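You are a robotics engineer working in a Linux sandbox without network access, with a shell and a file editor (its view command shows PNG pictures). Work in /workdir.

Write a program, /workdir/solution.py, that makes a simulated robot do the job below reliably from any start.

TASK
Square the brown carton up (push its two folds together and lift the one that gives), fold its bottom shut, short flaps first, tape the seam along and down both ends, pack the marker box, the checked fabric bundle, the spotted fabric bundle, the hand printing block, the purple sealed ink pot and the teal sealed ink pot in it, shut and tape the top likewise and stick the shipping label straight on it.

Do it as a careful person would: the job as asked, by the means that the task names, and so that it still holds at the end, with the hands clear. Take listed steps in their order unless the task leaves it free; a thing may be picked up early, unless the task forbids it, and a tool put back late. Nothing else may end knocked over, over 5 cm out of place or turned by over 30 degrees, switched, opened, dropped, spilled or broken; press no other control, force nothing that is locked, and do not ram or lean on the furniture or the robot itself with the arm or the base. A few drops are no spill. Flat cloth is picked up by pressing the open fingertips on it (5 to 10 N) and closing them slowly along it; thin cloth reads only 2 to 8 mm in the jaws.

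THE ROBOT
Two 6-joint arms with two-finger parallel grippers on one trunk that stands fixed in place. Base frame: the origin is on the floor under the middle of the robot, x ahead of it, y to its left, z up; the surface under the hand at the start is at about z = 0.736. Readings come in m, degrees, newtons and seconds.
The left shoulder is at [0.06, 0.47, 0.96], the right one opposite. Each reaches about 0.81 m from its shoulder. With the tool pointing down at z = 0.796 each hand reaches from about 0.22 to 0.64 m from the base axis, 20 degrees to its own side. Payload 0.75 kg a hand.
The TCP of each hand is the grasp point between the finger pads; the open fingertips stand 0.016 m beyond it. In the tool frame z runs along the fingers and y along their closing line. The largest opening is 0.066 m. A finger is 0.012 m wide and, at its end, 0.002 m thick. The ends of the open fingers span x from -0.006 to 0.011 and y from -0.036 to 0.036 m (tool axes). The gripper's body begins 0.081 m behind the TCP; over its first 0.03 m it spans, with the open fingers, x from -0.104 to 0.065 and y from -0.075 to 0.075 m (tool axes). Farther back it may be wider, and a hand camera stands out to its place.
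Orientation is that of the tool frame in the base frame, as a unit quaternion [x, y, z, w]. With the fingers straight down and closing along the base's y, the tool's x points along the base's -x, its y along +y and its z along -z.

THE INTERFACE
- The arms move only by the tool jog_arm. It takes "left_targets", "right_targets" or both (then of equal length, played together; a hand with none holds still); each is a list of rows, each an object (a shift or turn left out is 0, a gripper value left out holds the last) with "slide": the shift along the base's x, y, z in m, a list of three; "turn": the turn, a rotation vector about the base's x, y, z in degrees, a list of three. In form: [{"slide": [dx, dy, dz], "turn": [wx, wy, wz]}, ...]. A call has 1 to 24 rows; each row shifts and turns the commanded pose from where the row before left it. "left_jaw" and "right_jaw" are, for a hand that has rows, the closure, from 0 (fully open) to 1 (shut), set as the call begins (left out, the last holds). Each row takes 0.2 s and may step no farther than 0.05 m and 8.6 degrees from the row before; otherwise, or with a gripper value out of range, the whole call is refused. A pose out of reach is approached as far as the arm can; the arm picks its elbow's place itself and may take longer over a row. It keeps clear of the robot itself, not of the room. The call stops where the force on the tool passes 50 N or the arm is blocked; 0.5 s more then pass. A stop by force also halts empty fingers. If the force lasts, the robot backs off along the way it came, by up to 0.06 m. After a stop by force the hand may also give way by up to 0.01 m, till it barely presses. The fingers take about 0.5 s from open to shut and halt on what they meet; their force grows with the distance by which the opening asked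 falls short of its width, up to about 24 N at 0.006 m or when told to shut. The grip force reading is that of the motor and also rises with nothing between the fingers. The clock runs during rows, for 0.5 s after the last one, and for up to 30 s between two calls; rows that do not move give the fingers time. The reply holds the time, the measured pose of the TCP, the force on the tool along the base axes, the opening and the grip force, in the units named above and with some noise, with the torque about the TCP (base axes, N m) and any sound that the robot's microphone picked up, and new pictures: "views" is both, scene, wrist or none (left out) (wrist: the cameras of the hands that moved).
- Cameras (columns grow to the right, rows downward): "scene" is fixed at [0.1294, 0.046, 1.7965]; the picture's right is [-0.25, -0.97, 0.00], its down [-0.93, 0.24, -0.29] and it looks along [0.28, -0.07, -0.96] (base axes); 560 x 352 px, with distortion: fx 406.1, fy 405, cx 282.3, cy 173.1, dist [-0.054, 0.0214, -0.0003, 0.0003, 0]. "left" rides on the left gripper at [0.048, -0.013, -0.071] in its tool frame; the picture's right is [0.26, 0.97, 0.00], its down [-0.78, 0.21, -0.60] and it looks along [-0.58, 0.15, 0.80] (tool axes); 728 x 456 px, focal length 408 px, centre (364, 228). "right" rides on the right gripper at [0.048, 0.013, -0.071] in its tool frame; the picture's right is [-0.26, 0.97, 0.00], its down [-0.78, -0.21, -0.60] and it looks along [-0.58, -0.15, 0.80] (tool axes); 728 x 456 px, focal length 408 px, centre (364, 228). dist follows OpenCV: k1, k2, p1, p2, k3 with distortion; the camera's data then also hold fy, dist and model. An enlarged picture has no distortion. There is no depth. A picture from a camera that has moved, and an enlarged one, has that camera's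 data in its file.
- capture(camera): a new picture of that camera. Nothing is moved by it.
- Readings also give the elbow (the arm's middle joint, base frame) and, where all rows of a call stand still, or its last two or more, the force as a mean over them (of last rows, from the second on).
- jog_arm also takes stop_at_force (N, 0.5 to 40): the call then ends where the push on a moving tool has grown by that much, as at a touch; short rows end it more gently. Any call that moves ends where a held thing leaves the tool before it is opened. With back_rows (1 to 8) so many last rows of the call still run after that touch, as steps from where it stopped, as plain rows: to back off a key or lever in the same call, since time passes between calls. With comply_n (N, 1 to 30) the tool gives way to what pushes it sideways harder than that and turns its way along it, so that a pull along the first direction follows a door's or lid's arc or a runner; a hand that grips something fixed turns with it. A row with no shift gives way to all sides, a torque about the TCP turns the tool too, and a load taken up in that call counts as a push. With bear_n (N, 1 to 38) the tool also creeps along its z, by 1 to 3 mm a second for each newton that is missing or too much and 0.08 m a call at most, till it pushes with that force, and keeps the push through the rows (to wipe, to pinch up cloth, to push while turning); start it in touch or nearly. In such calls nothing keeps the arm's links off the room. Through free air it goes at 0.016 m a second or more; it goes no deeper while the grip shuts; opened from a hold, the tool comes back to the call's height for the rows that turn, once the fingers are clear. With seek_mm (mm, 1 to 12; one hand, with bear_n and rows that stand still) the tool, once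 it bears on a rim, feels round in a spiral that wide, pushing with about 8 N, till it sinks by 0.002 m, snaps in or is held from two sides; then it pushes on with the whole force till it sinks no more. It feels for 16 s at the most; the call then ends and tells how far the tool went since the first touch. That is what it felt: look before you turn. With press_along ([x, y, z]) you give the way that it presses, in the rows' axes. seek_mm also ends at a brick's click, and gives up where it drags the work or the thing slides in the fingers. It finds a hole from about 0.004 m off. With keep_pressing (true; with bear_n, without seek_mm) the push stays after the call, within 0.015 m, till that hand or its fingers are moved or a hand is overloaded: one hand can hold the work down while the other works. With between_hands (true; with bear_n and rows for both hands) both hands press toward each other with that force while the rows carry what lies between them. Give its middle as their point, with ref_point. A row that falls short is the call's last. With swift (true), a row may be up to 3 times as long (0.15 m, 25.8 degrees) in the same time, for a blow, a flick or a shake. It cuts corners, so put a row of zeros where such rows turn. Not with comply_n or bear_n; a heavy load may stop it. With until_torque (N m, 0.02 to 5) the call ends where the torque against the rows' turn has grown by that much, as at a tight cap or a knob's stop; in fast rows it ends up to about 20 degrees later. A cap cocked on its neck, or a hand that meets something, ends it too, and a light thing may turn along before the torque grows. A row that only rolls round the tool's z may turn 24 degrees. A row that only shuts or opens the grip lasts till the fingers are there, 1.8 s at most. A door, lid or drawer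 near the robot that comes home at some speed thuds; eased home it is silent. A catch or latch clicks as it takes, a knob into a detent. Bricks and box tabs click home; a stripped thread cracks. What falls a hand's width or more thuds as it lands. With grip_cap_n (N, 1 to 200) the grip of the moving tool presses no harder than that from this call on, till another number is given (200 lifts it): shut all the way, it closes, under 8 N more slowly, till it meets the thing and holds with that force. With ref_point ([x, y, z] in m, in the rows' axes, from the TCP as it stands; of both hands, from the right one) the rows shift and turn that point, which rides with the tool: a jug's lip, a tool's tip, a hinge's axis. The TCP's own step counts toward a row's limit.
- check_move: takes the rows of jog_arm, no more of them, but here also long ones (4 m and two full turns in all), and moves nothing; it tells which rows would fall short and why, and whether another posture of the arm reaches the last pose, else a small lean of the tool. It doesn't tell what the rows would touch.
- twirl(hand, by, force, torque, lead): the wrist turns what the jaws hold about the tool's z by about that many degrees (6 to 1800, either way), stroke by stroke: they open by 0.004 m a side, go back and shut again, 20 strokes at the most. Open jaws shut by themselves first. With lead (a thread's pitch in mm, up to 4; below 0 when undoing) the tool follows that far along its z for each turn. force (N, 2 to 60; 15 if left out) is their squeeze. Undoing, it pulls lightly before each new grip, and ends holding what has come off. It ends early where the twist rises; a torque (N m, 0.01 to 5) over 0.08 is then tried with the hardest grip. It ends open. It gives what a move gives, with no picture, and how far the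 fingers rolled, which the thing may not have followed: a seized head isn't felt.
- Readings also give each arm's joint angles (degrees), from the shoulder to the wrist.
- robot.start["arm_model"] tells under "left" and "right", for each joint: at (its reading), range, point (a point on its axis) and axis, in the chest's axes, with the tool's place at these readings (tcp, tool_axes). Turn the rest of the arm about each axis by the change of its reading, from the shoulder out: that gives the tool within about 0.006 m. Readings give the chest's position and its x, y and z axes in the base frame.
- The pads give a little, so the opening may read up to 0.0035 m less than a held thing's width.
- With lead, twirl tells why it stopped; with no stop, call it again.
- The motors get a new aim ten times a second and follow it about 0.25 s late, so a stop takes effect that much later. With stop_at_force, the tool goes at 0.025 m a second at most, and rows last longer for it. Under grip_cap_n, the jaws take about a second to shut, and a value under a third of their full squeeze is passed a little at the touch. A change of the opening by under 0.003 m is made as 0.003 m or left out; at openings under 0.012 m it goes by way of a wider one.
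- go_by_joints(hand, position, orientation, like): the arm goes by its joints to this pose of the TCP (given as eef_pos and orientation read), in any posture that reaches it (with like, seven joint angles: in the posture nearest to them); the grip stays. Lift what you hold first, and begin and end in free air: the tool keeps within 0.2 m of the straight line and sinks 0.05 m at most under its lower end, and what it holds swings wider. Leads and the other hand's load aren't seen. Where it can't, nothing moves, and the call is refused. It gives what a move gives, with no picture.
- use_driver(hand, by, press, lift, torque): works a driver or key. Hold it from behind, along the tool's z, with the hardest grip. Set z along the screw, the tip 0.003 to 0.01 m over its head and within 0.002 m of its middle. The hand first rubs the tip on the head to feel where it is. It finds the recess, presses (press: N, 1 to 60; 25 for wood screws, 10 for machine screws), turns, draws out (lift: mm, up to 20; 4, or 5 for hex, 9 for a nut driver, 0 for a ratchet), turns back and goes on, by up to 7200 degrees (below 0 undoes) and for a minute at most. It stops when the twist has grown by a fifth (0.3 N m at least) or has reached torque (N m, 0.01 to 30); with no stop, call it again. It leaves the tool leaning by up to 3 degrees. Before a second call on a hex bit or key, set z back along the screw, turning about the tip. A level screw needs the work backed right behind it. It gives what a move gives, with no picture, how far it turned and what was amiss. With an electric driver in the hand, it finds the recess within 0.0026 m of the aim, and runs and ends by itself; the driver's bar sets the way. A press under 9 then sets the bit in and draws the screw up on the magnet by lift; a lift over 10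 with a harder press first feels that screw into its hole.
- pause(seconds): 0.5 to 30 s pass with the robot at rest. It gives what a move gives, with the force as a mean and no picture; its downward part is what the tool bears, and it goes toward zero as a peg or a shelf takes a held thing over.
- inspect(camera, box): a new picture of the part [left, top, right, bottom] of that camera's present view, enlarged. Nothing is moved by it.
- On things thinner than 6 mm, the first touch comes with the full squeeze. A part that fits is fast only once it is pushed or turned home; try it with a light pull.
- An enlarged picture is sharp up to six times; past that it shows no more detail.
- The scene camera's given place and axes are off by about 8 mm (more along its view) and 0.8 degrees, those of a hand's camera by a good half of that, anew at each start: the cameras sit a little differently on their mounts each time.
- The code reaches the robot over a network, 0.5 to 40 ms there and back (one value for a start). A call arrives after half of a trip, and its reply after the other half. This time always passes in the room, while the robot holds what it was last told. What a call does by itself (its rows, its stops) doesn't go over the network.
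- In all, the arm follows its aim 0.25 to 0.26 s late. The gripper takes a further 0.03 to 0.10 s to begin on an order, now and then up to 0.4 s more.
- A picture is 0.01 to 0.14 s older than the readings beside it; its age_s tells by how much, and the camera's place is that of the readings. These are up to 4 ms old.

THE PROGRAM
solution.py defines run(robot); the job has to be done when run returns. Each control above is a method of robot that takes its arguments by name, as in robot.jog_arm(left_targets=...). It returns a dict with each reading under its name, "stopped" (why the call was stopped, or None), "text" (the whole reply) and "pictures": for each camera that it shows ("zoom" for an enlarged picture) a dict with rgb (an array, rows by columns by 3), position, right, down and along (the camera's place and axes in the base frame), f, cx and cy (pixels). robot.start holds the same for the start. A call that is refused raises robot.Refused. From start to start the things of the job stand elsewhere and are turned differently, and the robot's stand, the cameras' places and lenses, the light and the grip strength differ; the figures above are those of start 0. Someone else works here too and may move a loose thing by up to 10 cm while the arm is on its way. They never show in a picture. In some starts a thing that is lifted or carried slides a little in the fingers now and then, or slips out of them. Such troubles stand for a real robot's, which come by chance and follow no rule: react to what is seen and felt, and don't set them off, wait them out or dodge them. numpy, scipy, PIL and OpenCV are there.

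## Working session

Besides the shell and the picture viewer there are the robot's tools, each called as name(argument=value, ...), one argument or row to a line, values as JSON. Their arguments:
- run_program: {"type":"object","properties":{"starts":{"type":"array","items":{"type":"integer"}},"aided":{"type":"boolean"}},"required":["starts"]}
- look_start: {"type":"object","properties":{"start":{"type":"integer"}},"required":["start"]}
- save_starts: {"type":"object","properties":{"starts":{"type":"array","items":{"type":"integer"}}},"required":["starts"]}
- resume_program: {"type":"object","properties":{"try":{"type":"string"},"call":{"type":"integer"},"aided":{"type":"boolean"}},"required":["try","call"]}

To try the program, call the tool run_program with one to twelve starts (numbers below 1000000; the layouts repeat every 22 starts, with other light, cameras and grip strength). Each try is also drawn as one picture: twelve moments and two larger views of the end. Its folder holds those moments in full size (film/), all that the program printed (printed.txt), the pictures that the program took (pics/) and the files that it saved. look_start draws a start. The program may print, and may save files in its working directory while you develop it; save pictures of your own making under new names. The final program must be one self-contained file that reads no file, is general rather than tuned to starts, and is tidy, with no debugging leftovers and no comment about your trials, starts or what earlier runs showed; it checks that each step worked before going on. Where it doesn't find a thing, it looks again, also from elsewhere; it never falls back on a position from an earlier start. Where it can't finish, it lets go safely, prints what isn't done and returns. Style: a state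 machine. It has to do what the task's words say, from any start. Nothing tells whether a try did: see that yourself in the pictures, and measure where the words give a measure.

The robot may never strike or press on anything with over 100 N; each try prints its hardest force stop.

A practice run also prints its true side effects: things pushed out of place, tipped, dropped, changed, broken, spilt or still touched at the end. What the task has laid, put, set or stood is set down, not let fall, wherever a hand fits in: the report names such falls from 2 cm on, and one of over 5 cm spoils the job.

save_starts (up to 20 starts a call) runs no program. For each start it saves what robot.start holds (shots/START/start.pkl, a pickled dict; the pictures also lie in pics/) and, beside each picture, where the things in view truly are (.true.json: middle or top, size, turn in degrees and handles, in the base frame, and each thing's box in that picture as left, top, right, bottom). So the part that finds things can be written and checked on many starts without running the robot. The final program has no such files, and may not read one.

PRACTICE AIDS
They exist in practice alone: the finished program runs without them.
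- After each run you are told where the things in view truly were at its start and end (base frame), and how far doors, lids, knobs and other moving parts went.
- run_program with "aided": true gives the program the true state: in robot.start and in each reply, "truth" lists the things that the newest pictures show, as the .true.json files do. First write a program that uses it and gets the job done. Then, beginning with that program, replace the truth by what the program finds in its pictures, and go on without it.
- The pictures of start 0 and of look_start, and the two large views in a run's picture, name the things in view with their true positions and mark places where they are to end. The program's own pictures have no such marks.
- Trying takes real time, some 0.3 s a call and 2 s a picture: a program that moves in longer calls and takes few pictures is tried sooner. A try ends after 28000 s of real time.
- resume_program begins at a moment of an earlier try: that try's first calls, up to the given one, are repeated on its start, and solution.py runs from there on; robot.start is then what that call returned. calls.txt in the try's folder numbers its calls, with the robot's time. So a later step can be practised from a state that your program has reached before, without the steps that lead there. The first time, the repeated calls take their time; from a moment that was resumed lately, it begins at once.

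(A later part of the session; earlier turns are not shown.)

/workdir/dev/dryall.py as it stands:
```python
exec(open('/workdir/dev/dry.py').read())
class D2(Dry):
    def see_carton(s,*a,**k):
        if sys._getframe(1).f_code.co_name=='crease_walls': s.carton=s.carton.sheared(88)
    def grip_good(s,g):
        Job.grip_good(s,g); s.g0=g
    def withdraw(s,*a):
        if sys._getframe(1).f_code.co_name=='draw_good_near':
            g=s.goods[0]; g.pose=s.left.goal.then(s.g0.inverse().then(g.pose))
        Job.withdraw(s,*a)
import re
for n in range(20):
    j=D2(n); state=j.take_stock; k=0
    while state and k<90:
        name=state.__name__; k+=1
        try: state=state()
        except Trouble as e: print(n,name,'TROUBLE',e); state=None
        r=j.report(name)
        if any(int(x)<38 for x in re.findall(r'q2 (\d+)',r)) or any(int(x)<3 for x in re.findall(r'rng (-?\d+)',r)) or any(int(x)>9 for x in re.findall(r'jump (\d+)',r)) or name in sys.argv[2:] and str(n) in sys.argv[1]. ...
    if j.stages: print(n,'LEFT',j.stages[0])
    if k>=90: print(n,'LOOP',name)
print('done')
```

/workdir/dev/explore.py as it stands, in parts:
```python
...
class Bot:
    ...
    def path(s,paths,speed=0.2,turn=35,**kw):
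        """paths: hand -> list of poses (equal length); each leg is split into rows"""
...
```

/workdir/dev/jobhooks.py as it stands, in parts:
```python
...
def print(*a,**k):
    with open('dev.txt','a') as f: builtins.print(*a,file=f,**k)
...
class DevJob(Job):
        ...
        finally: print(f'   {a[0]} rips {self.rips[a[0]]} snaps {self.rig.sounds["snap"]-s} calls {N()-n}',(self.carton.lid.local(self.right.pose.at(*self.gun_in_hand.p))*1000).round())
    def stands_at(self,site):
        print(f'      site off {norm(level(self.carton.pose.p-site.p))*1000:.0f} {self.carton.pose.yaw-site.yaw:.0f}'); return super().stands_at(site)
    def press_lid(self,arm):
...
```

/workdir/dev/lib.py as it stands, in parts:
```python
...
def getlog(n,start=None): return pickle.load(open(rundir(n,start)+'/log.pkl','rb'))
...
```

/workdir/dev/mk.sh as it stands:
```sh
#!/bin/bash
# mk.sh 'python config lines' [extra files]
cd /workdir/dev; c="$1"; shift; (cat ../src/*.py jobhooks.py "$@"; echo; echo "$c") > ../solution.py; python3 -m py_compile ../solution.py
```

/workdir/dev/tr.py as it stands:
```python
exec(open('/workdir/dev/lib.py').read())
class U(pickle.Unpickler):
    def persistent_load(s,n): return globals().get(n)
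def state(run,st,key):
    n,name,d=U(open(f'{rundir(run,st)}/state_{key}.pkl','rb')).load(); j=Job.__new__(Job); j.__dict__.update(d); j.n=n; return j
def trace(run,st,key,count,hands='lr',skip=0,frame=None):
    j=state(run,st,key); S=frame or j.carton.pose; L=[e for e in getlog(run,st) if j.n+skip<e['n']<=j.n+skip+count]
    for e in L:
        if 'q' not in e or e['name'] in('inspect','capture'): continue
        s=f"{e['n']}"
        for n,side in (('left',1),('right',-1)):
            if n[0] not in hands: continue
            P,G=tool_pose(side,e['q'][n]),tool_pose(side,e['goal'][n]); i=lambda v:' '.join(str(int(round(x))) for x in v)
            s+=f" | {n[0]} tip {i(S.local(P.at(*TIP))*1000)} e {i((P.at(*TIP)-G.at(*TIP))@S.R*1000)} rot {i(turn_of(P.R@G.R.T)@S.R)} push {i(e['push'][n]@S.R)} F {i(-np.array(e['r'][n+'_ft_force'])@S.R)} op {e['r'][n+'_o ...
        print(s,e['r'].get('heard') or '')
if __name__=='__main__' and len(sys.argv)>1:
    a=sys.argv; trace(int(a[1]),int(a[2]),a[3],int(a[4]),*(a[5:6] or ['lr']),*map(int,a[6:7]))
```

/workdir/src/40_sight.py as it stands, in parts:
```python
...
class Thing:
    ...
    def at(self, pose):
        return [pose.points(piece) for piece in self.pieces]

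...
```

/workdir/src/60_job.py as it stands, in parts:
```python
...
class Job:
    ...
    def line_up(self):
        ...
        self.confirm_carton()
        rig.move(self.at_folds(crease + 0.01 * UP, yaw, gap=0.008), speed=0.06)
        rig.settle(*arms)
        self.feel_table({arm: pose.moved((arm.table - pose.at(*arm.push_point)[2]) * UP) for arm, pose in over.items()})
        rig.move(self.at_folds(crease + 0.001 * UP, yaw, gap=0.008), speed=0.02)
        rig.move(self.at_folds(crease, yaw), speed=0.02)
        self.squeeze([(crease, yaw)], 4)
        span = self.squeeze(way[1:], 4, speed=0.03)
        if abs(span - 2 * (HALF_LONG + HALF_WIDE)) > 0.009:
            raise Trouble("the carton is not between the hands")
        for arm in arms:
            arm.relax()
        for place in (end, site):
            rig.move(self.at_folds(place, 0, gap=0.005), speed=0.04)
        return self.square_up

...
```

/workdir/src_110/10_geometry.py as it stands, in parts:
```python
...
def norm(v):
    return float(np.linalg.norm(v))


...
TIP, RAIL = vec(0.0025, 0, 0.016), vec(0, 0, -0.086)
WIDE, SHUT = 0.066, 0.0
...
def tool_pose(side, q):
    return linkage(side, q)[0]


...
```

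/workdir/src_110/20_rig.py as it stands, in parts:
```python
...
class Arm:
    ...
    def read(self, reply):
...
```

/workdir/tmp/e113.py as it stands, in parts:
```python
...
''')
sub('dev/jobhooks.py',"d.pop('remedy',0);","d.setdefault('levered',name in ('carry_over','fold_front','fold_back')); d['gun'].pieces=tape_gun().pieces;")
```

```bash
cd /workdir && cat src/20_rig.py
```

```text
# ----------------------------------------------------------------- cameras

# Colours are log(red / green) and log(blue / green), less the same of the table's top.
PALETTE = {"table": (0, 0), "grey": (0.13, 0.1), "card": (0.34, -0.2), "tape": (0.55, -0.8), "red": (1.1, 0),
           "blue": (-0.47, 0.58), "teal": (-0.5, 0.16), "purple": (0.38, 0.62), "pink": (0.42, 0.25),
           "green": (-0.3, -0.3), "lilac": (0.22, 0.35)}


class View:
    """A picture, the pose of its camera (axes: right, down, along) and how the table looks to that camera."""

    def __init__(self, picture, pose, tint=None):
        self.rgb, self.pose, self.tint = picture["rgb"], pose, tint
        self.f = vec(picture["f"], picture.get("fy") or picture["f"])
        self.centre = vec(picture["cx"], picture["cy"]) - 0.5
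        self.dist = picture.get("dist")

    def project(self, points):
        d = self.pose.local(points)
        xy = d[..., :2] / np.maximum(d[..., 2:], 1e-3)
        if self.dist is not None:
            r2 = (xy ** 2).sum(-1, keepdims=True)
            xy = xy * (1 + r2 * (self.dist[0] + r2 * self.dist[1]))
        return self.centre + self.f * xy

    def rays(self, pixels):
        xy = (np.asarray(pixels, float) - self.centre) / self.f
        if self.dist is not None:
            r2 = (xy ** 2).sum(-1, keepdims=True)
            xy = xy / (1 + r2 * (self.dist[0] + r2 * self.dist[1]))
        return np.concatenate([xy, np.ones_like(xy[..., :1])], -1) @ self.pose.R.T

    def at_height(self, pixels, z):
        rays = self.rays(pixels)
        return self.pose.p + rays * ((z - self.pose.p[2]) / rays[..., 2:])

    def shows(self, pixels, border=2):
        rows, columns = self.rgb.shape[:2]
        return ((pixels >= border) & (pixels <= vec(columns, rows) - 1 - border)).all(-1)

    @cached_property
    def shades(self):
        """Each pixel's two colour numbers and its log brightness."""
        red, green, blue = cv2.split(np.log(cv2.GaussianBlur(np.float32(self.rgb), (0, 0), 0.8) + 4))
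        return np.dstack([red - green, blue - green, green])

    def shades_at(self, points):
        columns, rows = np.int32(np.clip(self.project(points), 0, vec(*self.rgb.shape[1::-1]) - 1)).T
        return self.shades[rows, columns]

    @cached_property
    def colours(self):
        shades = self.shades - self.tint
        nearest = np.argmin([((shades[..., :2] - colour) ** 2).sum(-1) for colour in PALETTE.values()], axis=0)
        colours = {name: nearest == index for index, name in enumerate(PALETTE)}
        colours["table"] &= shades[..., 2] > -0.8
        paper = np.uint8(colours["grey"] & (shades[..., 2] > 0))
        colours["white"] = cv2.morphologyEx(paper, cv2.MORPH_CLOSE, np.ones((7, 7), np.uint8)) > 0
        return colours

    def painted(self, *names):
        return np.any([self.colours[name] for name in names], axis=0)

    def evidence(self, colours):
        return np.float32(self.painted(*colours)) - np.float32(self.painted("table"))


def stated_pose(picture):
    u, _, vt = np.linalg.svd(np.column_stack([picture["right"], picture["down"], picture["along"]]))
    return Pose(np.array(picture["position"], float), u @ vt)


def scene_camera(stated, error):
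    return Pose(stated.p + error[:3], turned(error[3:]) @ stated.R)


def hand_camera(side, q, stated, error):
    """Where a hand's camera truly is; `error` holds the joints' zero errors and the shift and turn of its mount."""
    on_tool = tool_pose(side, q).inverse().then(stated)
    return tool_pose(side, q + error[:6]).then(Pose(on_tool.p + error[6:9], turned(error[9:]) @ on_tool.R))


# -------------------------------------------------------------------- arms

class Arm:
    """One arm: its readings, corrected to true poses, and what it has been told."""

    SAG = vec(0, 0.22, -0.17, 0, 0, 0), vec(0, 0.146, 0.162, 0.69, 0.16, 0.66)
    FRICTION = vec(0.1, 0.2, 0.16, 0.1, 0.2, 0.19), vec(0, 0.083, 0.079, 0.2, 0.064, 0)
    STIFFNESS = vec(73, 220, 260, 57, 100, 9.5)

    def __init__(self, name, side):
        self.name, self.side = name, side
        self.error = np.zeros(12)
        self.push_point, self.jaw = TIP, WIDE
        self.reading = self.read_q = self.opening = self.tint = self.table = None
        self.aim = self.goal_q = self.push = self.twist = self.trim = self.strain = self.driven = None

    def read(self, reply):
        name = self.name
        self.reading = Pose(np.array(reply[name + "_eef_pos"], float),
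                            Rotation.from_quat(reply[name + "_orientation"]).as_matrix())
        coarse = np.delete(reply[name + "_joint angles"], 2)
        fine = joints_for(self.side, self.reading, coarse)[0]
        self.read_q = fine if abs(coarse[4]) > 8 else np.r_[fine[:3], coarse[3:]]
        self.opening = reply[name + "_opening"]

    @property
    def q(self):
        return self.read_q + self.error[:6]

    @property
    def pose(self):
        return tool_pose(self.side, self.q)

    @property
    def goal(self):
        return tool_pose(self.side, self.goal_q)

    @property
    def holds(self):
        return self.jaw == SHUT and self.opening > 0.0012

    def rest(self):
        """Take note that the robot now aims at the pose where the arm stands."""
        self.aim, self.goal_q = self.reading, self.q
        self.strain = np.zeros(6)
        self.relax()

    def relax(self, push=(0, 0, 0)):
        """From the next move on, press with nothing but the given force."""
        self.push, self.twist, self.trim, self.driven = vec(*push), np.zeros(3), np.zeros(6), np.zeros(6)

    def correct(self, gain):
        """Trim the aim by what the joints now miss their goal."""
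        miss = self.goal_q - self.q
        wanting = np.abs(miss) > vec(0.06, 0.08, 0.08, 0.25, 0.2, 0.4)
        self.trim = np.clip(self.trim + gain * miss * wanting, -3, 3)
        self.driven = np.where(wanting, np.sign(miss), self.driven)

    def levers(self, q):
        tool, axes, points = linkage(self.side, q)
        return np.cross(axes, tool.at(*self.push_point) - points)

    def lag(self):
        return self.goal.at(*self.push_point) - self.pose.at(*self.push_point)

    def give(self, direction):
        """How far the hand yields along a direction for each newton."""
        return float(((self.levers(self.goal_q) @ direction) ** 2 / self.STIFFNESS).sum())

    def aims(self, track):
        """The poses to command so that the joints follow a track in spite of sag, friction and the push wanted."""
        torques = self.levers(track[-1]) @ self.push + linkage(self.side, track[-1])[1] @ self.twist
        strains = np.linspace(self.strain, self.trim + np.degrees(torques / self.STIFFNESS), len(track) + 1)
        aims = []
        for q, strain in zip(track, strains[1:]):
            self.driven = np.clip(self.driven + (q - self.goal_q) / 0.1, -1, 1)
            self.goal_q, self.strain = q, strain
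            load = weight_torques(self.side, q)
            lead = (self.FRICTION[0] + self.FRICTION[1] * np.abs(load)) * self.driven - self.SAG[0] - self.SAG[1] * load
            aims.append(tool_pose(self.side, q - self.error[:6] + lead + strain))
        return aims

    def row_to(self, aim):
        row = {"slide": (aim.p - self.aim.p).tolist(), "turn": turn_of(aim.R @ self.aim.R.T).tolist()}
        self.aim = aim
        return row


def steps_between(a, b, slide, turn):
    return math.ceil(max(norm(b.p - a.p) / slide, norm(turn_of(b.R @ a.R.T)) / turn, 1e-9))


def subdivided(paths, slide, turn):
    """Paths of equal length, given from their starts, in steps that are small enough and keep time."""
    steps = {arm: [] for arm in paths}
    for leg in range(1, len(next(iter(paths.values())))):
        count = max(steps_between(path[leg - 1], path[leg], slide, turn) for path in paths.values())
        for arm, path in paths.items():
            steps[arm] += [path[leg - 1].toward(path[leg], step / count) for step in range(1, count + 1)]
    return steps


def evened(tracks, most=7):
    """Joint tracks of equal length, given from their starts, with more steps where a joint would turn fast."""
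    jumps = np.max([np.abs(np.diff(track, axis=0)).max(1) for track in tracks.values()], axis=0)
    return {arm: [q for a, b, jump in zip(track, track[1:], jumps) for q in np.linspace(a, b, int(jump / most) + 2)[1:]]
            for arm, track in tracks.items()}


class Rig:
    """The robot, moved and seen in true coordinates."""

    ROW_TIME, MAX_ROWS, MAX_SLIDE, MAX_TURN = 0.2, 24, 0.049, 8.5

    def __init__(self, robot):
        self.robot = robot
        self.left, self.right = self.arms = Arm("left", 1), Arm("right", -1)
        self.scene_error, self.scene_tint = np.zeros(6), None
        self.scene_picture = robot.start["pictures"]["scene"]
        self.reply, self.sounds = None, Counter()
        self.note(robot.start)
        for arm in self.arms:
            arm.rest()

    def note(self, reply):
        self.sounds.update((reply.get("heard") or "").split(", "))
        if "left_eef_pos" in reply:
            self.reply = reply
            for arm in self.arms:
                arm.read(reply)

    def call(self, control, **arguments):
        try:
            reply = getattr(self.robot, control)(**arguments)
        except self.robot.Refused as refusal:
            raise Trouble(f"{control} was refused: {refusal}") from refusal
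        self.note(reply)
        return reply

    def drive(self, arms, control, **arguments):
        """A call that moves arms. Where it is cut short, they are left aiming at where they stand."""
        try:
            reply = self.call(control, **arguments)
            if reply["stopped"] or "out of reach" in reply["text"]:
                raise Trouble(reply["stopped"] or "a pose was out of reach")
        except Trouble:
            for arm in arms:
                arm.rest()
            raise

    def go_by_joints(self, arm, q):
        """Go to a posture through free air; afterwards the robot's aim is known exactly."""
        arm.aim = arm.aims([q])[0]
        self.drive([arm], "go_by_joints", hand=arm.name, position=arm.aim.p.tolist(), like=np.insert(q, 2, 0).tolist(),
                   orientation=Rotation.from_matrix(arm.aim.R).as_quat().tolist())

    def cross(self, arm, track, **options):
        """Play a joint track in free air; where the wrist passes through straight, only going by joints works."""
        track = np.vstack([arm.goal_q, track])
        bend = track[:, 4] * np.sign(track[-1, 4])
        if bend.min() < 0:
            before = max(np.flatnonzero(bend < -12), default=0)
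            after = min(np.flatnonzero(bend > 12), default=len(track) - 1)
            self.play({arm: track[:before + 1]}, **options)
            self.go_by_joints(arm, track[after])
            track = track[after:]
        self.play({arm: track}, **options)

    def play(self, tracks, jaws=None, **options):
        """Play joint tracks of equal length, a row for each entry; `jaws` gives openings."""
        for arm in tracks.keys() & (jaws or {}):
            arm.jaw, options[arm.name + "_jaw"] = jaws[arm], 1 - jaws[arm] / WIDE
        aims = subdivided({arm: [arm.aim] + arm.aims(track) for arm, track in tracks.items()},
                          self.MAX_SLIDE, self.MAX_TURN)
        length = len(next(iter(aims.values())))
        for part in np.array_split(np.arange(length), math.ceil(length / self.MAX_ROWS)):
            rows = {arm.name + "_targets": [arm.row_to(aims[arm][i]) for i in part] for arm in tracks}
            self.drive(tracks, "jog_arm", **rows, **options)

    def pace(self, speed):
        """The shift and the turn of a row at a speed."""
        return speed * self.ROW_TIME, float(np.clip(speed * self.ROW_TIME * 230, 2, 7))

    def move(self, paths, speed=0.15, **options):
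        """Take each hand straight to a pose, or through a list of poses; all hands keep step."""
        paths = {arm: [arm.goal] + ([path] if isinstance(path, Pose) else list(path)) for arm, path in paths.items()}
        tracks = {arm: [arm.goal_q] for arm in paths}
        for arm, poses in subdivided(paths, *self.pace(speed)).items():
            for pose in poses:
                q, margin = joints_for(arm.side, pose, tracks[arm][-1])
                if margin < 0:
                    raise Trouble(f"the {arm.name} hand cannot reach {np.round(pose.p, 2)}")
                tracks[arm].append(q)
        self.play(evened(tracks), **options)

    def swing(self, postures, speed=0.2, **options):
        """Take each arm to a posture by even turns of its joints."""
        rows = 1
        for arm, q in postures.items():
            if (q < JOINT_RANGE[:, 0]).any() or (q > JOINT_RANGE[:, 1]).any() or q[2] < 20:
                raise Trouble(f"the {arm.name} arm cannot take the posture {np.round(q)}")
            if q[4] * arm.goal_q[4] < 0:
                straight = arm.goal_q + (q - arm.goal_q) * arm.goal_q[4] / (arm.goal_q[4] - q[4])
                bent = vec(0, 0, 0, 0, math.copysign(12, q[4]), 0)
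                self.swing({arm: straight - bent}, speed, **options)
                self.go_by_joints(arm, straight + bent)
            way = {arm: [tool_pose(arm.side, q) for q in np.linspace(arm.goal_q, q, 3)]}
            rows = max(rows, len(subdivided(way, *self.pace(speed))[arm]), math.ceil(np.abs(q - arm.goal_q).max() / 8))
        self.play({arm: np.linspace(arm.goal_q, q, rows + 1)[1:] for arm, q in postures.items()}, **options)

    def hold(self, *arms, rows=1, **options):
        self.play({arm: [arm.goal_q] * rows for arm in arms}, **options)

    def grip(self, openings, **options):
        self.hold(*openings, rows=3, jaws=openings, **options)

    def settle(self, *arms, within=0.0012, tries=3, gain=0.85):
        """Trim the aim of hands that stand in free air until they are where they were sent."""
        for _ in range(tries):
            off = [arm for arm in arms if norm(arm.lag()) > within]
            if not off:
                return
            for arm in off:
                arm.correct(gain)
            self.hold(*off)

    def view_of(self, picture, arm=None):
        stated = stated_pose(picture)
        if arm is None:
            return View(picture, scene_camera(stated, self.scene_error), self.scene_tint)
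        return View(picture, hand_camera(arm.side, arm.read_q, stated, arm.error), arm.tint)

    def look(self, arm):
        return self.view_of(self.call("capture", camera=arm.name)["pictures"][arm.name], arm)

    def enlarge(self, centre, radius):
        """The scene camera's picture of what lies within a radius of a point, as the robot gives it."""
        whole = self.view_of(self.scene_picture)
        size = vec(*whole.rgb.shape[1::-1])
        half = np.minimum(whole.f[0] * radius / norm(centre - whole.pose.p) * size / size[1], size / 2)
        middle = np.clip(whole.project(centre), half, size - half)
        box = [int(round(v)) for v in (*(middle - half), *(middle + half))]
        return self.call("inspect", camera="scene", box=box)["pictures"]["zoom"]

    def overlook(self, centre, radius):
        return self.view_of(self.enlarge(centre, radius))
```

```bash
cd /workdir && python3 - <<'E'
p='dev/jobhooks.py'; s=open(p).read()
s=s.replace("def stands_at(self,site):","def stands_at(self,site,*a):").replace("return super().stands_at(site)","return super().stands_at(site,*a)")
open(p,'w').write(s)
E
cat tmp/b.py; cat dev/sum.sh; python3 tmp/b.py 113_start10 | head -60; grep -n "square_up\|line_up" runs/113_start14/dev.txt runs/113_start19/dev.txt
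```

```text
exec(open('/workdir/dev/cv.py').read())
a=sys.argv
for run,st in [tuple(map(int,x.split('_'))) for x in a[1:]]:
    j=state(run,st,'square_up'); print('--',run,st,j.crease_site)
    for e in getlog(run,st):
        if not j.n<e['n']<=j.n+13 or 'q' not in e or e['name'] in('inspect','capture'): continue
        s=f"{e['n']}"; i=lambda v:' '.join(str(int(round(x))) for x in v); pts=[]
        for n,side in (('left',1),('right',-1)):
            P,G=tool_pose(side,e['q'][n]),tool_pose(side,e['goal'][n]); pp=TIP+side*WIDE/2*Y; pts.append(P.at(*pp))
            s+=f" |{n[0]} {i((P.at(*pp)-j.crease_site*vec(1,1,0)-getattr(j,n).table*UP)*1000)} e {i((P.at(*pp)-G.at(*pp))*1000)} p {i(e['push'][n][1:])} F {i(e['r'][n+'_ft_force'])}"
        print(s,round(norm(pts[0]-pts[1])*1000,1))
#!/bin/bash
# sum.sh run : troubles of each start
for d in /workdir/runs/$1_start*; do echo "-- ${d##*start}"; grep -nE '^[a-z_]+: |NOTE|Traceback|Error|done' $d/dev.txt | cut -c1-${2:-120}; done
runs/113_start14/dev.txt:4:== 58 line_up t=67 k=1.10
runs/113_start14/dev.txt:8:line_up: the carton is not between the hands
runs/113_start14/dev.txt:10:      card 0.97 table 0.012== 86 line_up1 t=120 k=1.10
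runs/113_start14/dev.txt:14:== 102 square_up t=138 k=1.10
runs/113_start19/dev.txt:4:== 58 line_up t=68 k=1.10
runs/113_start19/dev.txt:8:== 74 square_up t=100 k=1.10
runs/113_start19/dev.txt:9:square_up: the folds do not give
runs/113_start19/dev.txt:11:      card 0.97 table 0.011== 100 line_up1 t=135 k=1.10
runs/113_start19/dev.txt:15:== 115 square_up1 t=154 k=1.10Traceback (most recent call last):
  File "/workdir/tmp/b.py", line 3, in <module>
    for run,st in [tuple(map(int,x.split('_'))) for x in a[1:]]:
                   ~~~~~^^^^^^^^^^^^^^^^^^^^^^^
ValueError: invalid literal for int() with base 10: 'start10'
```

```bash
cd /workdir && sed -n 1,181p src/50_carton.py
```

```text
# -------------------------------------------------------------- the carton
# Its frame has the origin in the middle of the end that it stands on, x toward the back wall, y along the seam
# toward the left wall and z up the walls. `corner` is the angle between its walls: 2 when flat, 90 when square.

HALF_LONG, HALF_WIDE, WALL, FLAP, BOARD = 0.12, 0.085, 0.101, 0.0855, 0.0035
TUBE = WALL + 2 * FLAP
STRADDLE, LEVERED = 55, 46
CARD = ("card", "tape")
LEFT, RIGHT, BACK, FRONT = range(4)
OPEN_FLAPS, SHUT_FLAPS = (0,) * 4, (90,) * 4


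def lying(x, y, table, yaw, corner):
    """The frame of a carton that lies on its front wall, its middle over (x, y) and its bottom toward the robot."""
    away = heading(yaw)
    return Pose(vec(x, y, table + BOARD + HALF_WIDE * sin(corner)) + away * TUBE / 2,
                np.column_stack([UP, np.cross(UP, away), -away]))


class Flap:
    """One of the four upper flaps; its fold is 0 when it stands in line with its wall and 90 when it is shut."""

    def __init__(self, index, hinge, inward, up, half_length):
        self.index, self.hinge, self.inward, self.up, self.half_length = index, hinge, inward, up, half_length
        self.axis = np.cross(up, inward)

    def outward(self, fold):
        return self.up * sin(fold) - self.inward * cos(fold)

    def point(self, fold, radius, along):
        """A point of its outer face."""
        return (self.hinge + self.axis * along + radius * (self.up * cos(fold) + self.inward * sin(fold))
                + BOARD * self.outward(fold))

    def sheet(self, fold, length):
        outer = [self.point(fold, radius, along) for radius in (0, length) for along in (-self.half_length, self.half_length)]
        return np.vstack([outer, outer - BOARD * self.outward(fold)])

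    def torque(self, fold):
        """About what it takes to crease it (N m)."""
        return np.interp(fold, [0, 5, 22, 55, 75, 90], [0, 1.8, 3.2, 3.9, 3.9, 3.2]) * self.half_length


class Carton(namedtuple("Carton", "pose corner upright")):
    """The carton as it was last seen; it is upright once it stands on its shut bottom."""

    @property
    def rim(self):
        return WALL + (BOARD if self.upright else FLAP)

    @property
    def lid(self):
        """The frame in the middle of the shut flaps' upper face."""
        return self.pose.moved((self.rim + 0.0015) * UP)

    @property
    def middle(self):
        return self.pose.at(0, 0, (self.rim + FLAP) / 2)

    @property
    def square(self):
        return abs(self.corner - 90) < 11

    def contains(self, point):
        return (np.abs(self.pose.local(point)[:2]) < (HALF_WIDE, HALF_LONG)).all()

    def sheared(self, corner):
        """The carton as it would stand at another corner angle while its back wall is held."""
        shift = HALF_WIDE * (heading(self.corner - 90) - heading(corner - 90))
        return Carton(self.pose.moved(self.pose.R @ shift), corner, self.upright)

    @property
    def flaps(self):
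        across = heading(self.corner - 90)
        ends = [(sign * HALF_LONG * Y - BOARD * UP, -sign * heading(self.corner), HALF_WIDE) for sign in (1, -1)]
        sides = [(sign * HALF_WIDE * across, -sign * X, HALF_LONG) for sign in (1, -1)]
        return [Flap(index, self.pose.at(*(hinge + self.rim * UP)), self.pose.R @ inward, self.pose.R[:, 2], half_length)
                for index, (hinge, inward, half_length) in enumerate(ends + sides)]

    def pinch(self, side):
        """The right hand's pose on the upright back (1) or front (-1) flap."""
        return self.lid.then(tip_at(vec(side * (HALF_WIDE + BOARD / 2), -0.04, FLAP - 0.035), pitched(Y, 36)))

    @property
    def front_pinch(self):
        """The left hand's pose on the front flap, with its camera upward."""
        flap = self.flaps[FRONT]
        return tip_at(flap.point(0, FLAP - 0.023, 0.025), self.pose.R @ frame(vec(0, -sin(48), -cos(48)), -X))

    def back_pinch(self, bend):
        """The right hand's pose on the back flap with its camera upward, and with that flap bent in."""
        hand = tip_at(vec(HALF_WIDE + BOARD / 2, -0.04, self.rim + FLAP - 0.04), frame(vec(0, sin(30), -cos(30)), X))
        return self.pose.then(hand.swung(vec(HALF_WIDE, 0, self.rim), Y, -bend))

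    def at_corners(self, side, pose, gap=0.0):
        """A hand's pose with its open jaws astride the back left or the front right edge, were the carton at a pose."""
        skew = 18 + 0.45 * pose.yaw
        way = -side * heading(90 - skew)
        between = side * (vec(HALF_WIDE + BOARD, HALF_LONG + BOARD, 0) - WIDE / 2 * heading(skew)) + 0.67 * self.rim * UP
        return pose.then(tip_at(between - 0.003 * way + side * gap * heading(60), pitched(way, 55)))

    def pieces(self, folds=OPEN_FLAPS):
        pieces = [flap.sheet(fold, FLAP) for flap, fold in zip(self.flaps, folds)]
        walls = [flap.sheet(0, -self.pose.local(flap.hinge)[2]) for flap in self.flaps]
        return pieces + ([np.vstack(walls)] if self.upright else walls)


def flat_carton(x, y, yaw, table):
    return [np.vstack(Carton(lying(x, y, table, yaw, 2), 2, False).pieces())]


def straddle(crease, yaw, corner, gap=0.0):
    """Tool poses (left, right) in which the open jaws straddle the two folds of a carton that rests on a crease."""
    left = heading(yaw + 90)
    front = atan2(HALF_WIDE * sin(corner), HALF_LONG + HALF_WIDE * cos(corner)) * np.interp(corner, [2, 20], [0, 1])
    front += np.interp(corner, [70, 120], [0, 8])
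    end = corner - front
    spread = np.interp(corner, [2, 45, 90], [12, 14, 25])
    poses = []
    for side, length, lower, upper in ((1, 2 * HALF_LONG, front, end), (-1, 2 * HALF_WIDE, end, front)):
        out, tilt = side * left, upper + spread
        fold = crease + length * (out * cos(lower) + UP * sin(lower))
        tip = fold + out * gap - UP * np.interp(corner, [18, 30], [0.0015 if side > 0 else 0.003, 0])
        axes = frame(-out * sin(tilt) - UP * cos(tilt), left * cos(tilt) - side * UP * sin(tilt))
        poses.append(tip_at(tip, axes, side * WIDE / 2))
    return poses


def standing_track(q, carton, end):
    """The right arm's joint track that turns the pinched carton to another frame, just clear of the table."""
    start, square = carton.sheared(90).pose, Carton(placed(0, 0, 0, 0), 90, carton.upright)
    corners = np.vstack(square.sheared(min(carton.corner + 16, 90)).pieces())
    middle, final, track = corners.mean(0), posture(-1, end.moved(0.012 * UP).then(square.back_pinch(-7))), []
    for done in np.linspace(0, 1, 37)[1:]:
        even = q + (final - q) * done
        held = square.back_pinch(np.interp(done, [0, 0.3, 1], [-18, -4, -7])).inverse()
        wanted = start.at(*middle) * (1 - done) + end.at(*middle) * done
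        wanted[2] = end.p[2] + np.interp(done, [0, 0.2, 0.5, 1], [0, 0, 0.018, 0.012])

        def miss(arm_joints):
            tube = tool_pose(-1, np.r_[arm_joints, even[3:]]).then(held)
            return np.r_[tube.at(*middle)[:2], tube.points(corners)[:, 2].min()] - wanted

        track.append(np.r_[optimize.least_squares(miss, even[:3]).x, even[3:]])
    return track


def touching(point, outward, axes, aside=0.0):
    """The tool pose in which the edge of a fingertip rests on a face at a point."""
    return tip_at(point + outward * (np.abs(outward @ axes) @ vec(0.006, 0.0012, 0)), axes, aside)


def seam_contrast(view, lid):
    """How much the lid's middle differs from the card on either side, at places all along the seam."""
    def shade(y, low, high):
        points = [(side * x, y + along, 0) for side in (1, -1) for x in np.linspace(low, high, 6) for along in (-0.003, 0, 0.003)]
        return np.median(view.shades_at(lid.points(points)), axis=0)

    return np.array([norm(shade(y, 0.004, 0.014) - shade(y, 0.045, 0.07)) for y in np.arange(-0.11, 0.111, 0.02)])


def at_ends(side, pivot, gap=0.0):
    """A hand's pose with its shut fingers on an end wall; their ends only grip when they meet it nearly square."""
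    outward = side * Y
    return pivot.then(touching((HALF_LONG + BOARD + gap) * outward, outward, pitched(-outward, 83)))


class Stroke(namedtuple("Stroke", "arm flap radius along axes aside", defaults=[0.0])):
    """How a fingertip folds a flap: where it touches the flap, and how the hand is held."""

    def point(self, fold):
        return self.flap.point(fold, self.radius, self.along)

    def pose(self, fold, gap=0.0):
        outward = self.flap.outward(fold)
        return touching(self.point(fold) + gap * outward, outward, self.axes, self.aside)

    def force(self, fold):
        return self.flap.torque(fold) / self.radius
```

```bash
cd /workdir && python3 tmp/b.py 113_10 113_19 113_5 | cut -c1-170; sed -n 1,16p runs/113_start14/dev.txt; dev/mk.sh "SNAPS=('fold_back','tape_far_end','let_go'); STOP=None"; python3 dev/dryall.py 2>&1 | tail -8
```

```text
-- 113 10 [ 0.35   -0.095   0.0035]
76 |l 1 241 2 e 1 1 0 p 0 0 F -7 8 3 |r 0 -171 6 e 0 -1 0 p 0 0 F -7 -6 4 411.6
77 |l 1 241 2 e 1 1 0 p -5 0 F -7 11 4 |r 0 -170 6 e 0 0 0 p 5 0 F -7 -10 2 411.5
78 |l 1 241 2 e 1 1 0 p -9 0 F -2 13 2 |r 1 -170 6 e 1 0 0 p 9 0 F -2 -11 5 410.9
79 |l 2 241 27 e 2 3 -3 p -9 0 F 10 2 -9 |r -1 -169 33 e -1 -3 -1 p 9 0 F 10 -5 -7 410.9
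80 |l 1 242 27 e 1 3 -2 p -14 0 F 10 7 -8 |r 0 -170 33 e 0 -3 -1 p 14 0 F 8 -11 -10 411.3
81 |l 2 242 27 e 2 3 -2 p -18 0 F 8 12 -10 |r -1 -169 33 e -1 -3 -1 p 18 0 F 5 -14 -8 411.0
82 |l 1 242 27 e 1 3 -3 p -22 0 F 12 13 -8 |r 0 -169 33 e 0 -2 -1 p 22 0 F 8 -18 -6 410.7
83 |l 1 242 27 e 1 3 -3 p -25 0 F 9 19 -10 |r -1 -169 33 e -1 -2 -1 p 25 0 F 2 -24 -7 410.7
84 |l 1 241 26 e 1 3 -3 p -9 0 F 7 4 -10 |r -1 -170 34 e -1 -3 0 p 9 0 F 7 -5 -8 411.0
85 |l 1 241 3 e 1 1 1 p -5 0 F -8 13 3 |r 1 -171 7 e 1 -1 0 p 5 0 F -5 -10 4 411.5
86 |l 4 243 3 e 4 3 1 p 0 0 F -2 5 0 |r 0 -168 7 e 0 2 1 p 5 0 F -6 -8 4 411.5
87 |l 4 243 3 e 4 3 1 p 0 0 F -2 5 -1 |r 0 -168 7 e 0 2 1 p 5 0 F -6 -8 4 411.6
88 |l -2 254 70 e -2 -1 0 p 0 0 F 8 -8 -6 |r -1 -163 8 e -1 7 1 p 5 0 F -6 -5 4 420.7
-- 113 19 [ 0.35   -0.045   0.0035]
75 |l 1 244 2 e 1 -1 0 p 0 0 F 2 -3 3 |r 1 -175 7 e 1 0 0 p 0 0 F -7 -6 2 419.5
76 |l 1 245 2 e 1 0 0 p 0 0 F 3 -3 3 |r 0 -175 6 e 0 0 -1 p 0 0 F -7 -5 3 420.6
77 |l -2 246 1 e -2 1 -1 p 0 0 F -2 1 2 |r 0 -175 6 e 0 0 -1 p 0 0 F -8 -5 3 420.7
78 |l -4 242 1 e -4 2 -1 p 0 0 F -7 6 4 |r 0 -169 5 e 0 1 -1 p 0 0 F -8 -6 2 411.1
79 |l -2 240 2 e -2 0 0 p -5 0 F -3 8 4 |r 1 -168 6 e 1 1 -1 p 5 0 F -2 -9 4 408.5
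80 |l -1 240 1 e -1 0 -1 p -9 0 F -2 11 1 |r 1 -168 6 e 1 2 -1 p 9 0 F -6 -14 2 408.5
81 |l 0 240 28 e 0 2 -2 p -9 0 F 9 2 -9 |r 3 -168 32 e 3 -2 -2 p 9 0 F 11 -1 -7 408.3
82 |l -2 240 29 e -2 2 -1 p -14 0 F 4 12 -8 |r 4 -167 32 e 4 -1 -2 p 14 0 F 11 -8 -6 407.7
83 |l -2 240 28 e -2 2 -1 p -18 0 F 7 14 -7 |r 4 -167 32 e 4 0 -2 p 18 0 F 10 -12 -5 407.6
84 |l -2 240 29 e -2 2 -1 p -22 0 F 6 17 -7 |r 4 -167 32 e 4 0 -2 p 22 0 F 8 -16 -7 407.3
85 |l -1 240 29 e -1 1 -1 p -25 0 F 5 22 -7 |r 4 -167 32 e 4 -1 -2 p 25 0 F 8 -22 -8 407.2
86 |l -2 240 28 e -2 1 -2 p -9 0 F 10 1 -7 |r 5 -168 33 e 5 -2 -1 p 9 0 F 12 -2 -5 408.3
87 |l -1 241 2 e -1 1 0 p -5 0 F -7 12 2 |r 2 -168 7 e 2 2 0 p 5 0 F -6 -9 4 409.1
-- 113 5 [ 0.35   -0.07    0.0035]
74 |l -1 245 2 e -1 0 0 p 0 0 F -7 6 4 |r 0 -175 7 e 0 0 0 p 0 0 F -6 -4 3 420.1
75 |l 0 240 2 e 0 0 0 p 0 0 F -7 7 3 |r 0 -172 6 e 0 -2 0 p 0 0 F -6 -5 4 411.5
76 |l -2 238 2 e -2 -2 0 p -5 0 F -4 9 3 |r 0 -170 6 e 0 -1 0 p 5 0 F -4 -10 4 408.9
77 |l -1 238 2 e -1 -2 0 p -9 0 F -2 11 3 |r 0 -170 6 e 0 0 0 p 9 0 F -6 -13 4 408.5
78 |l 0 240 27 e 0 1 -2 p -9 0 F 9 2 -9 |r 2 -169 32 e 2 -2 -2 p 9 0 F 10 -4 -8 408.3
79 |l 0 239 28 e 0 1 -1 p -14 0 F 6 8 -11 |r 2 -169 32 e 2 -3 -2 p 14 0 F 9 -8 -8 408.5
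80 |l -2 237 29 e -2 -1 -1 p -18 0 F 4 13 -9 |r 1 -167 33 e 1 0 -1 p 18 0 F 6 -11 -7 404.6
81 |l -2 237 29 e -2 -1 0 p -12 0 F 8 4 -8 |r 2 -167 34 e 2 -1 0 p 12 0 F 8 -6 -7 404.4
82 |l 0 235 39 e 0 -2 -1 p -10 0 F 8 2 -8 |r 1 -166 40 e 1 -1 1 p 10 0 F 8 -6 -7 401.8
83 |l 0 233 55 e 0 -2 0 p -8 0 F 9 1 -7 |r 1 -163 54 e 1 -1 -1 p 8 0 F 8 -3 -5 395.4
84 |l 123 232 55 e -2 -2 0 p -8 0 F -12 14 3 |r 124 -162 57 e -1 0 2 p 8 0 F -10 -12 5 393.9
85 |l 124 229 69 e -1 -2 1 p -10 -1 F 12 2 -4 |r 125 -158 68 e 0 0 -1 p 10 -2 F 11 -4 -4 386.3
86 |l 123 215 105 e -2 -2 0 p -9 -3 F 11 4 -3 |r 125 -137 105 e 0 -1 -1 p 8 -5 F 13 -3 -2 352.0
== 0 get_ready t=0 k=1.10
      card 0.95 table 0.027   42  seen [ 0.543 -0.002] 12 th 2/None err [-1. -2.  6.] 1.0 t0 
== 42 take_stock t=67 k=1.10
== 58 line_up t=67 k=1.10
      card 0.96 table 0.020   59  seen [ 0.547 -0.006] 12 th 2/None err [ 2. -5. -1.] 0.6 t0 
    cc [ 0.9  1.8 -0.4]
   table seen 0.7296 felt 0.7295 0.7303 edge 0.270 4
line_up: the carton is not between the hands
== 73 review_tube t=98 k=1.10
      card 0.97 table 0.012== 86 line_up1 t=120 k=1.10
      card 0.97 table 0.012   87  seen [ 0.489 -0.016] 0 th 2/None err [ 3. -4. -0.] 0.2 t0 
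    cc [-0.2  1.1  0.1]
   table seen 0.7299 felt 0.7300 0.7305 edge 0.270 4
== 102 square_up t=138 k=1.10
      card 0.97 table 0.017   123  seen [ 0.608 -0.003] 0 th 24/None err [ 8. -6. -0.] -0.5 t0 
== 123 stand_up t=167 k=1.10
13 stand_up       t=358 | R q2 18 q4 12 rng 7 jump 8
13 stow_good      t=479 | L q2 36 q4 83 rng 12 jump 4
done
```

```bash
cd /workdir && sed -i "s/j=state(run,st,'square_up')/j=state(run,st,os.environ.get('K','square_up'))/; s/^a=sys.argv/import os; a=sys.argv/" tmp/b.py && K=square_up1 python3 tmp/b.py 113_10 113_19 | cut -c1-170; grep -l "folds do not give" runs/*/dev.txt | tr '\n' ' '; echo; grep -l "not between the hands" runs/*/dev.txt | tr '\n' ' '; python3 dev/tr.py 113 14 line_up 16 | cut -c1-200
```

```text
-- 113 10 [ 0.35   -0.095   0.0035]
114 |l -1 244 3 e -1 -1 1 p 0 0 F 9 -9 -7 |r -1 -176 6 e -1 -1 0 p 0 0 F -6 -3 3 419.9
115 |l -1 244 3 e -1 -1 1 p 0 0 F 8 -9 -7 |r 0 -176 5 e 0 -1 -1 p 0 0 F -7 -5 3 419.8
116 |l -1 244 3 e -1 -1 1 p 0 0 F 8 -9 -7 |r 0 -174 6 e 0 0 -1 p 0 0 F 8 5 -7 418.6
117 |l -1 243 3 e -1 3 1 p 0 0 F -6 7 4 |r 0 -170 6 e 0 0 0 p 0 0 F -6 -5 3 412.7
118 |l 0 241 3 e 0 1 1 p -5 0 F -6 12 2 |r -1 -170 6 e -1 0 -1 p 5 0 F -4 -8 5 410.9
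119 |l 0 241 3 e 0 1 1 p -9 0 F -10 18 3 |r 0 -170 6 e 0 0 0 p 9 0 F -5 -14 3 410.8
120 |l 1 242 27 e 1 3 -3 p -9 0 F 9 1 -10 |r 2 -169 34 e 2 -3 0 p 9 0 F 10 -5 -8 411.0
121 |l 1 242 27 e 1 3 -2 p -14 0 F 11 7 -8 |r 1 -169 34 e 1 -2 0 p 14 0 F 8 -11 -8 410.6
122 |l 0 241 28 e 0 3 -2 p -18 0 F 8 13 -8 |r 1 -169 35 e 1 -2 1 p 18 0 F 6 -15 -7 410.5
123 |l -1 239 29 e -1 1 0 p -22 0 F 8 15 -8 |r 0 -167 36 e 0 0 2 p 22 0 F 5 -20 -5 406.1
124 |l -1 239 29 e -1 1 -1 p -12 0 F 8 5 -8 |r 0 -167 36 e 0 0 2 p 12 0 F 9 -8 -6 406.5
125 |l -1 238 40 e -1 1 -1 p -10 0 F 9 3 -7 |r 1 -166 40 e 1 -1 1 p 10 0 F 9 -6 -6 404.1
126 |l 0 236 54 e 0 1 -1 p -8 0 F 8 2 -6 |r 1 -162 54 e 1 0 -1 p 8 0 F 8 -3 -6 397.9
-- 113 19 [ 0.35   -0.045   0.0035]
116 |l -1 245 2 e -1 0 0 p 0 0 F -7 6 2 |r -1 -175 7 e -1 0 0 p 0 0 F -8 -6 2 419.8
117 |l 0 240 2 e 0 0 0 p 0 0 F -8 8 3 |r -1 -170 7 e -1 0 1 p 0 0 F -8 -7 2 410.2
118 |l 1 240 2 e 1 0 0 p -5 0 F -7 12 2 |r -1 -169 8 e -1 1 1 p 5 0 F -2 -6 2 408.6
119 |l 1 240 2 e 1 0 0 p -9 0 F -5 15 3 |r -1 -169 8 e -1 1 1 p 9 0 F -4 -11 1 408.2
120 |l 4 239 29 e 4 1 0 p -9 0 F 8 2 -9 |r 2 -169 33 e 2 -2 -1 p 9 0 F 10 -3 -7 408.2
121 |l 2 238 29 e 2 0 0 p -14 0 F 4 7 -9 |r 0 -167 33 e 0 0 -1 p 14 0 F 7 -7 -7 405.3
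122 |l 1 238 29 e 1 0 0 p -12 0 F 9 5 -6 |r 0 -166 34 e 0 0 0 p 12 0 F 8 -5 -5 404.2
123 |l 1 236 40 e 1 -1 0 p -10 0 F 9 4 -7 |r 1 -166 40 e 1 0 0 p 10 0 F 10 -3 -5 401.4
124 |l 2 233 55 e 2 -2 0 p -8 0 F 9 0 -6 |r 0 -162 55 e 0 0 0 p 8 0 F 9 -2 -5 394.7
125 |l 124 233 55 e -1 -1 0 p -8 0 F -14 14 2 |r 122 -162 55 e -3 0 0 p 8 0 F -12 -14 3 395.1
126 |l 125 230 68 e 0 -1 0 p -10 -1 F 12 3 -5 |r 123 -156 69 e -2 1 1 p 10 -2 F 13 -3 -3 386.5
127 |l 125 217 104 e 0 -1 -1 p -9 -3 F 10 5 -2 |r 124 -136 106 e -1 0 1 p 8 -5 F 10 -4 1 352.3
128 |l 125 203 129 e 0 0 -3 p -9 -4 F 2 9 8 |r 124 -121 123 e -1 -2 -2 p 8 -6 F 0 -8 11 323.8
runs/104_start11/dev.txt runs/113_start10/dev.txt runs/113_start19/dev.txt 
runs/113_start14/dev.txt 60 | l tip 98 180 219 e 1 2 6 rot 0 0 0 push 0 0 0 F -3 0 0 op 66.0 | r tip 100 -182 213 e -1 1 -2 rot 0 0 0 push 0 0 0 F -2 2 -6 op 66.0 
61 | l tip 98 178 211 e 1 0 -1 rot 0 0 0 push 0 0 0 F -2 -8 -4 op 66.0 | r tip 99 -183 216 e -2 1 1 rot 0 0 0 push 0 0 0 F 4 -4 11 op 66.0 
62 | l tip 98 178 211 e 1 0 -1 rot 0 0 0 push 0 0 0 F -2 -7 -4 op 66.0 | r tip 100 -185 215 e 0 -2 0 rot 0 0 1 push 0 0 0 F 7 -1 1 op 66.0 
64 | l tip 5 178 208 e -2 0 -5 rot 0 -1 0 push 0 0 0 F -4 2 0 op 66.0 | r tip 13 -183 216 e 2 1 1 rot 0 0 0 push 0 0 0 F -5 0 1 op 66.0 
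65 | l tip 5 178 211 e -2 0 -2 rot 0 0 0 push 0 0 0 F 8 7 3 op 66.0 | r tip 12 -183 215 e 1 1 0 rot 0 0 0 push 0 0 0 F -3 2 -5 op 66.0 
66 | l tip 8 179 213 e 0 1 1 rot 0 0 0 push 0 0 0 F 7 8 5 op 66.0 | r tip 10 -184 215 e -1 0 0 rot 0 0 0 push 0 0 0 F -4 3 -7 op 66.0 
67 | l tip 7 179 213 e 0 1 1 rot 0 0 0 push 0 0 0 F -5 -1 -1 op 66.0 | r tip 10 -184 215 e -1 -1 0 rot 0 0 0 push 0 0 0 F -3 3 -6 op 66.0 
68 | l tip -5 180 214 e 3 2 2 rot 0 0 -1 push 0 0 0 F -16 -12 -5 op 66.0 | r tip -5 -185 215 e 4 -1 0 rot 0 0 0 push 0 0 0 F -15 3 -8 op 66.0 
69 | l tip -5 180 214 e 5 2 2 rot 0 0 0 push 0 0 0 F -22 -13 -6 op 66.0 | r tip -5 -185 215 e 6 -1 -1 rot 0 0 0 push 0 0 0 F -23 6 -12 op 66.0 
70 | l tip -2 179 213 e 0 1 1 rot 0 0 0 push 0 0 0 F 9 4 2 op 66.0 | r tip 1 -185 215 e -1 -1 0 rot 0 0 0 push 0 0 0 F 8 -2 5 op 66.0 
71 | l tip -2 169 212 e 1 -1 0 rot 0 0 0 push 0 0 0 F -2 -8 -3 op 66.0 | r tip 0 -178 215 e -1 -2 0 rot 0 0 0 push 0 0 0 F -4 3 -7 op 66.0 
72 | l tip -1 166 214 e 2 -4 2 rot 0 0 0 push 0 -4 0 F -5 -6 -2 op 66.0 | r tip 0 -171 219 e -1 4 4 rot 0 1 0 push 0 4 0 F -3 3 -5 op 66.0 
73 | l tip 1 208 235 e 4 -6 1 rot 0 0 1 push 0 -4 1 F 8 7 4 op 66.0 | r tip 2 -122 305 e 1 3 -1 rot 0 0 0 push 0 4 -1 F 8 -4 7 op 66.0 
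74 | l tip 0 210 233 e 3 -3 -1 rot 0 0 0 push 0 0 0 F 2 4 1 op 66.0 | r tip 2 -121 306 e 1 4 0 rot 0 0 0 push 0 4 -1 F 8 -4 7 op 66.0 
```

```bash
cd /workdir && cat > tmp/span.py <<'E'
exec(open('/workdir/dev/cv.py').read())
import os,glob
for d in sorted(glob.glob('/workdir/runs/11[03]_start*'))+sorted(glob.glob('/workdir/runs/10[4-9]_start*')):
    run,st=os.path.basename(d).split('_start'); run,st=int(run),int(st)
    try: j=state(run,st,'line_up')
    except Exception: continue
    out=[]
    for e in getlog(run,st):
        if e['n']<=j.n or 'q' not in e or e['name'] in('inspect','capture'): continue
        if norm(e['push']['left'])>3:
            pts=[tool_pose(side,e['q'][n]).at(*(TIP+side*WIDE/2*Y)) for n,side in (('left',1),('right',-1))]
            out.append((round(norm(pts[0]-pts[1])*1000-410,1),round((pts[0][2]-j.table)*1000,1),round((pts[1][2]-j.table)*1000,1)))
            if len(out)==2: break
    print(run,st,[tuple(map(float,o)) for o in out])
E
python3 tmp/span.py
```

```text
110 0 [(0.7, 3.7, 6.6), (0.7, 2.4, 6.0)]
110 11 [(0.2, 4.2, 6.4), (-0.3, 3.3, 5.8)]
110 13 [(-0.7, -0.2, 6.8), (-1.1, -0.6, 5.8)]
110 15 [(-5.1, 2.1, 5.5), (-4.6, 0.8, 5.9)]
110 17 [(-1.8, 1.5, 5.8), (-4.5, 2.0, 6.4)]
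110 18 [(-1.6, 3.5, 6.4), (-1.8, 2.9, 5.5)]
110 3 [(-2.5, 3.8, 8.4), (-2.9, 2.3, 9.8)]
110 4 [(-0.8, 0.7, 6.3), (-1.1, 1.0, 5.2)]
113 10 [(1.3, 5.2, 7.8), (0.9, 3.7, 8.1)]
113 13 [(-1.0, 0.9, 3.8), (-1.5, -0.3, 3.0)]
113 14 [(-8.7, 3.9, 5.8), (-9.2, 5.5, 7.7)]
113 15 [(-4.9, 1.9, 4.8), (-4.6, 2.1, 5.4)]
113 16 [(-5.0, 3.0, 7.9), (-4.5, 3.7, 7.7)]
113 18 [(-1.0, 2.0, 5.9), (-4.6, 1.2, 4.9)]
113 19 [(-6.8, 3.7, 5.0), (-7.2, 4.1, 6.2)]
113 3 [(-2.8, 2.7, 7.7), (-3.2, 2.9, 7.0)]
113 5 [(-6.8, 3.9, 7.6), (-6.2, 4.7, 8.1)]
113 7 [(-6.3, 2.3, 8.1), (-6.4, 3.9, 8.4)]
104 0 [(-5.3, 2.2, 6.0), (-5.1, 3.2, 5.8)]
104 11 [(0.5, 3.1, 6.3), (0.1, 3.1, 5.5)]
104 15 [(-5.0, 2.7, 6.8), (-5.2, 2.3, 7.0)]
104 17 [(-8.0, 1.7, 5.4), (-7.8, 2.7, 6.8)]
104 18 [(-2.1, 3.7, 6.6), (-2.3, 2.6, 6.1)]
104 3 [(-2.6, 1.1, 8.1), (-2.3, -0.7, 7.8)]
104 4 [(-1.1, 2.9, 3.8), (-2.3, 3.2, 4.9)]
104 6 [(0.0, 1.3, 8.4), (-0.7, 1.4, 8.6)]
105 17 [(-1.7, 0.8, 5.8), (-1.5, 0.3, 5.8)]
105 4 [(-1.5, 0.6, 4.1), (-1.8, 1.0, 4.9)]
105 6 [(-6.4, 3.1, 7.2), (-6.0, 5.4, 8.4)]
106 0 [(0.5, 2.4, 7.2), (0.3, 1.8, 7.4)]
106 11 [(0.5, 3.2, 6.6), (-0.1, 2.5, 5.6)]
106 13 [(-0.9, 0.8, 3.8), (-1.2, -0.5, 3.8)]
106 17 [(-2.8, 2.5, 4.7), (-2.8, 2.3, 6.2)]
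106 3 [(-2.4, 3.8, 8.6), (-2.5, 2.4, 8.5)]
106 4 [(-1.2, 1.1, 5.7), (-1.5, 0.9, 6.4)]
109 11 [(0.2, 2.3, 7.1), (0.0, 2.3, 6.5)]
```

```bash
cd /workdir && sed -i 's/if abs(span - 2 \* (HALF_LONG + HALF_WIDE)) > 0.009:/if abs(span - 2 * (HALF_LONG + HALF_WIDE)) > 0.013:/' src/60_job.py && dev/mk.sh "SNAPS=('fold_back','tape_far_end','let_go'); STOP=None"
```

```text
(no output)
```

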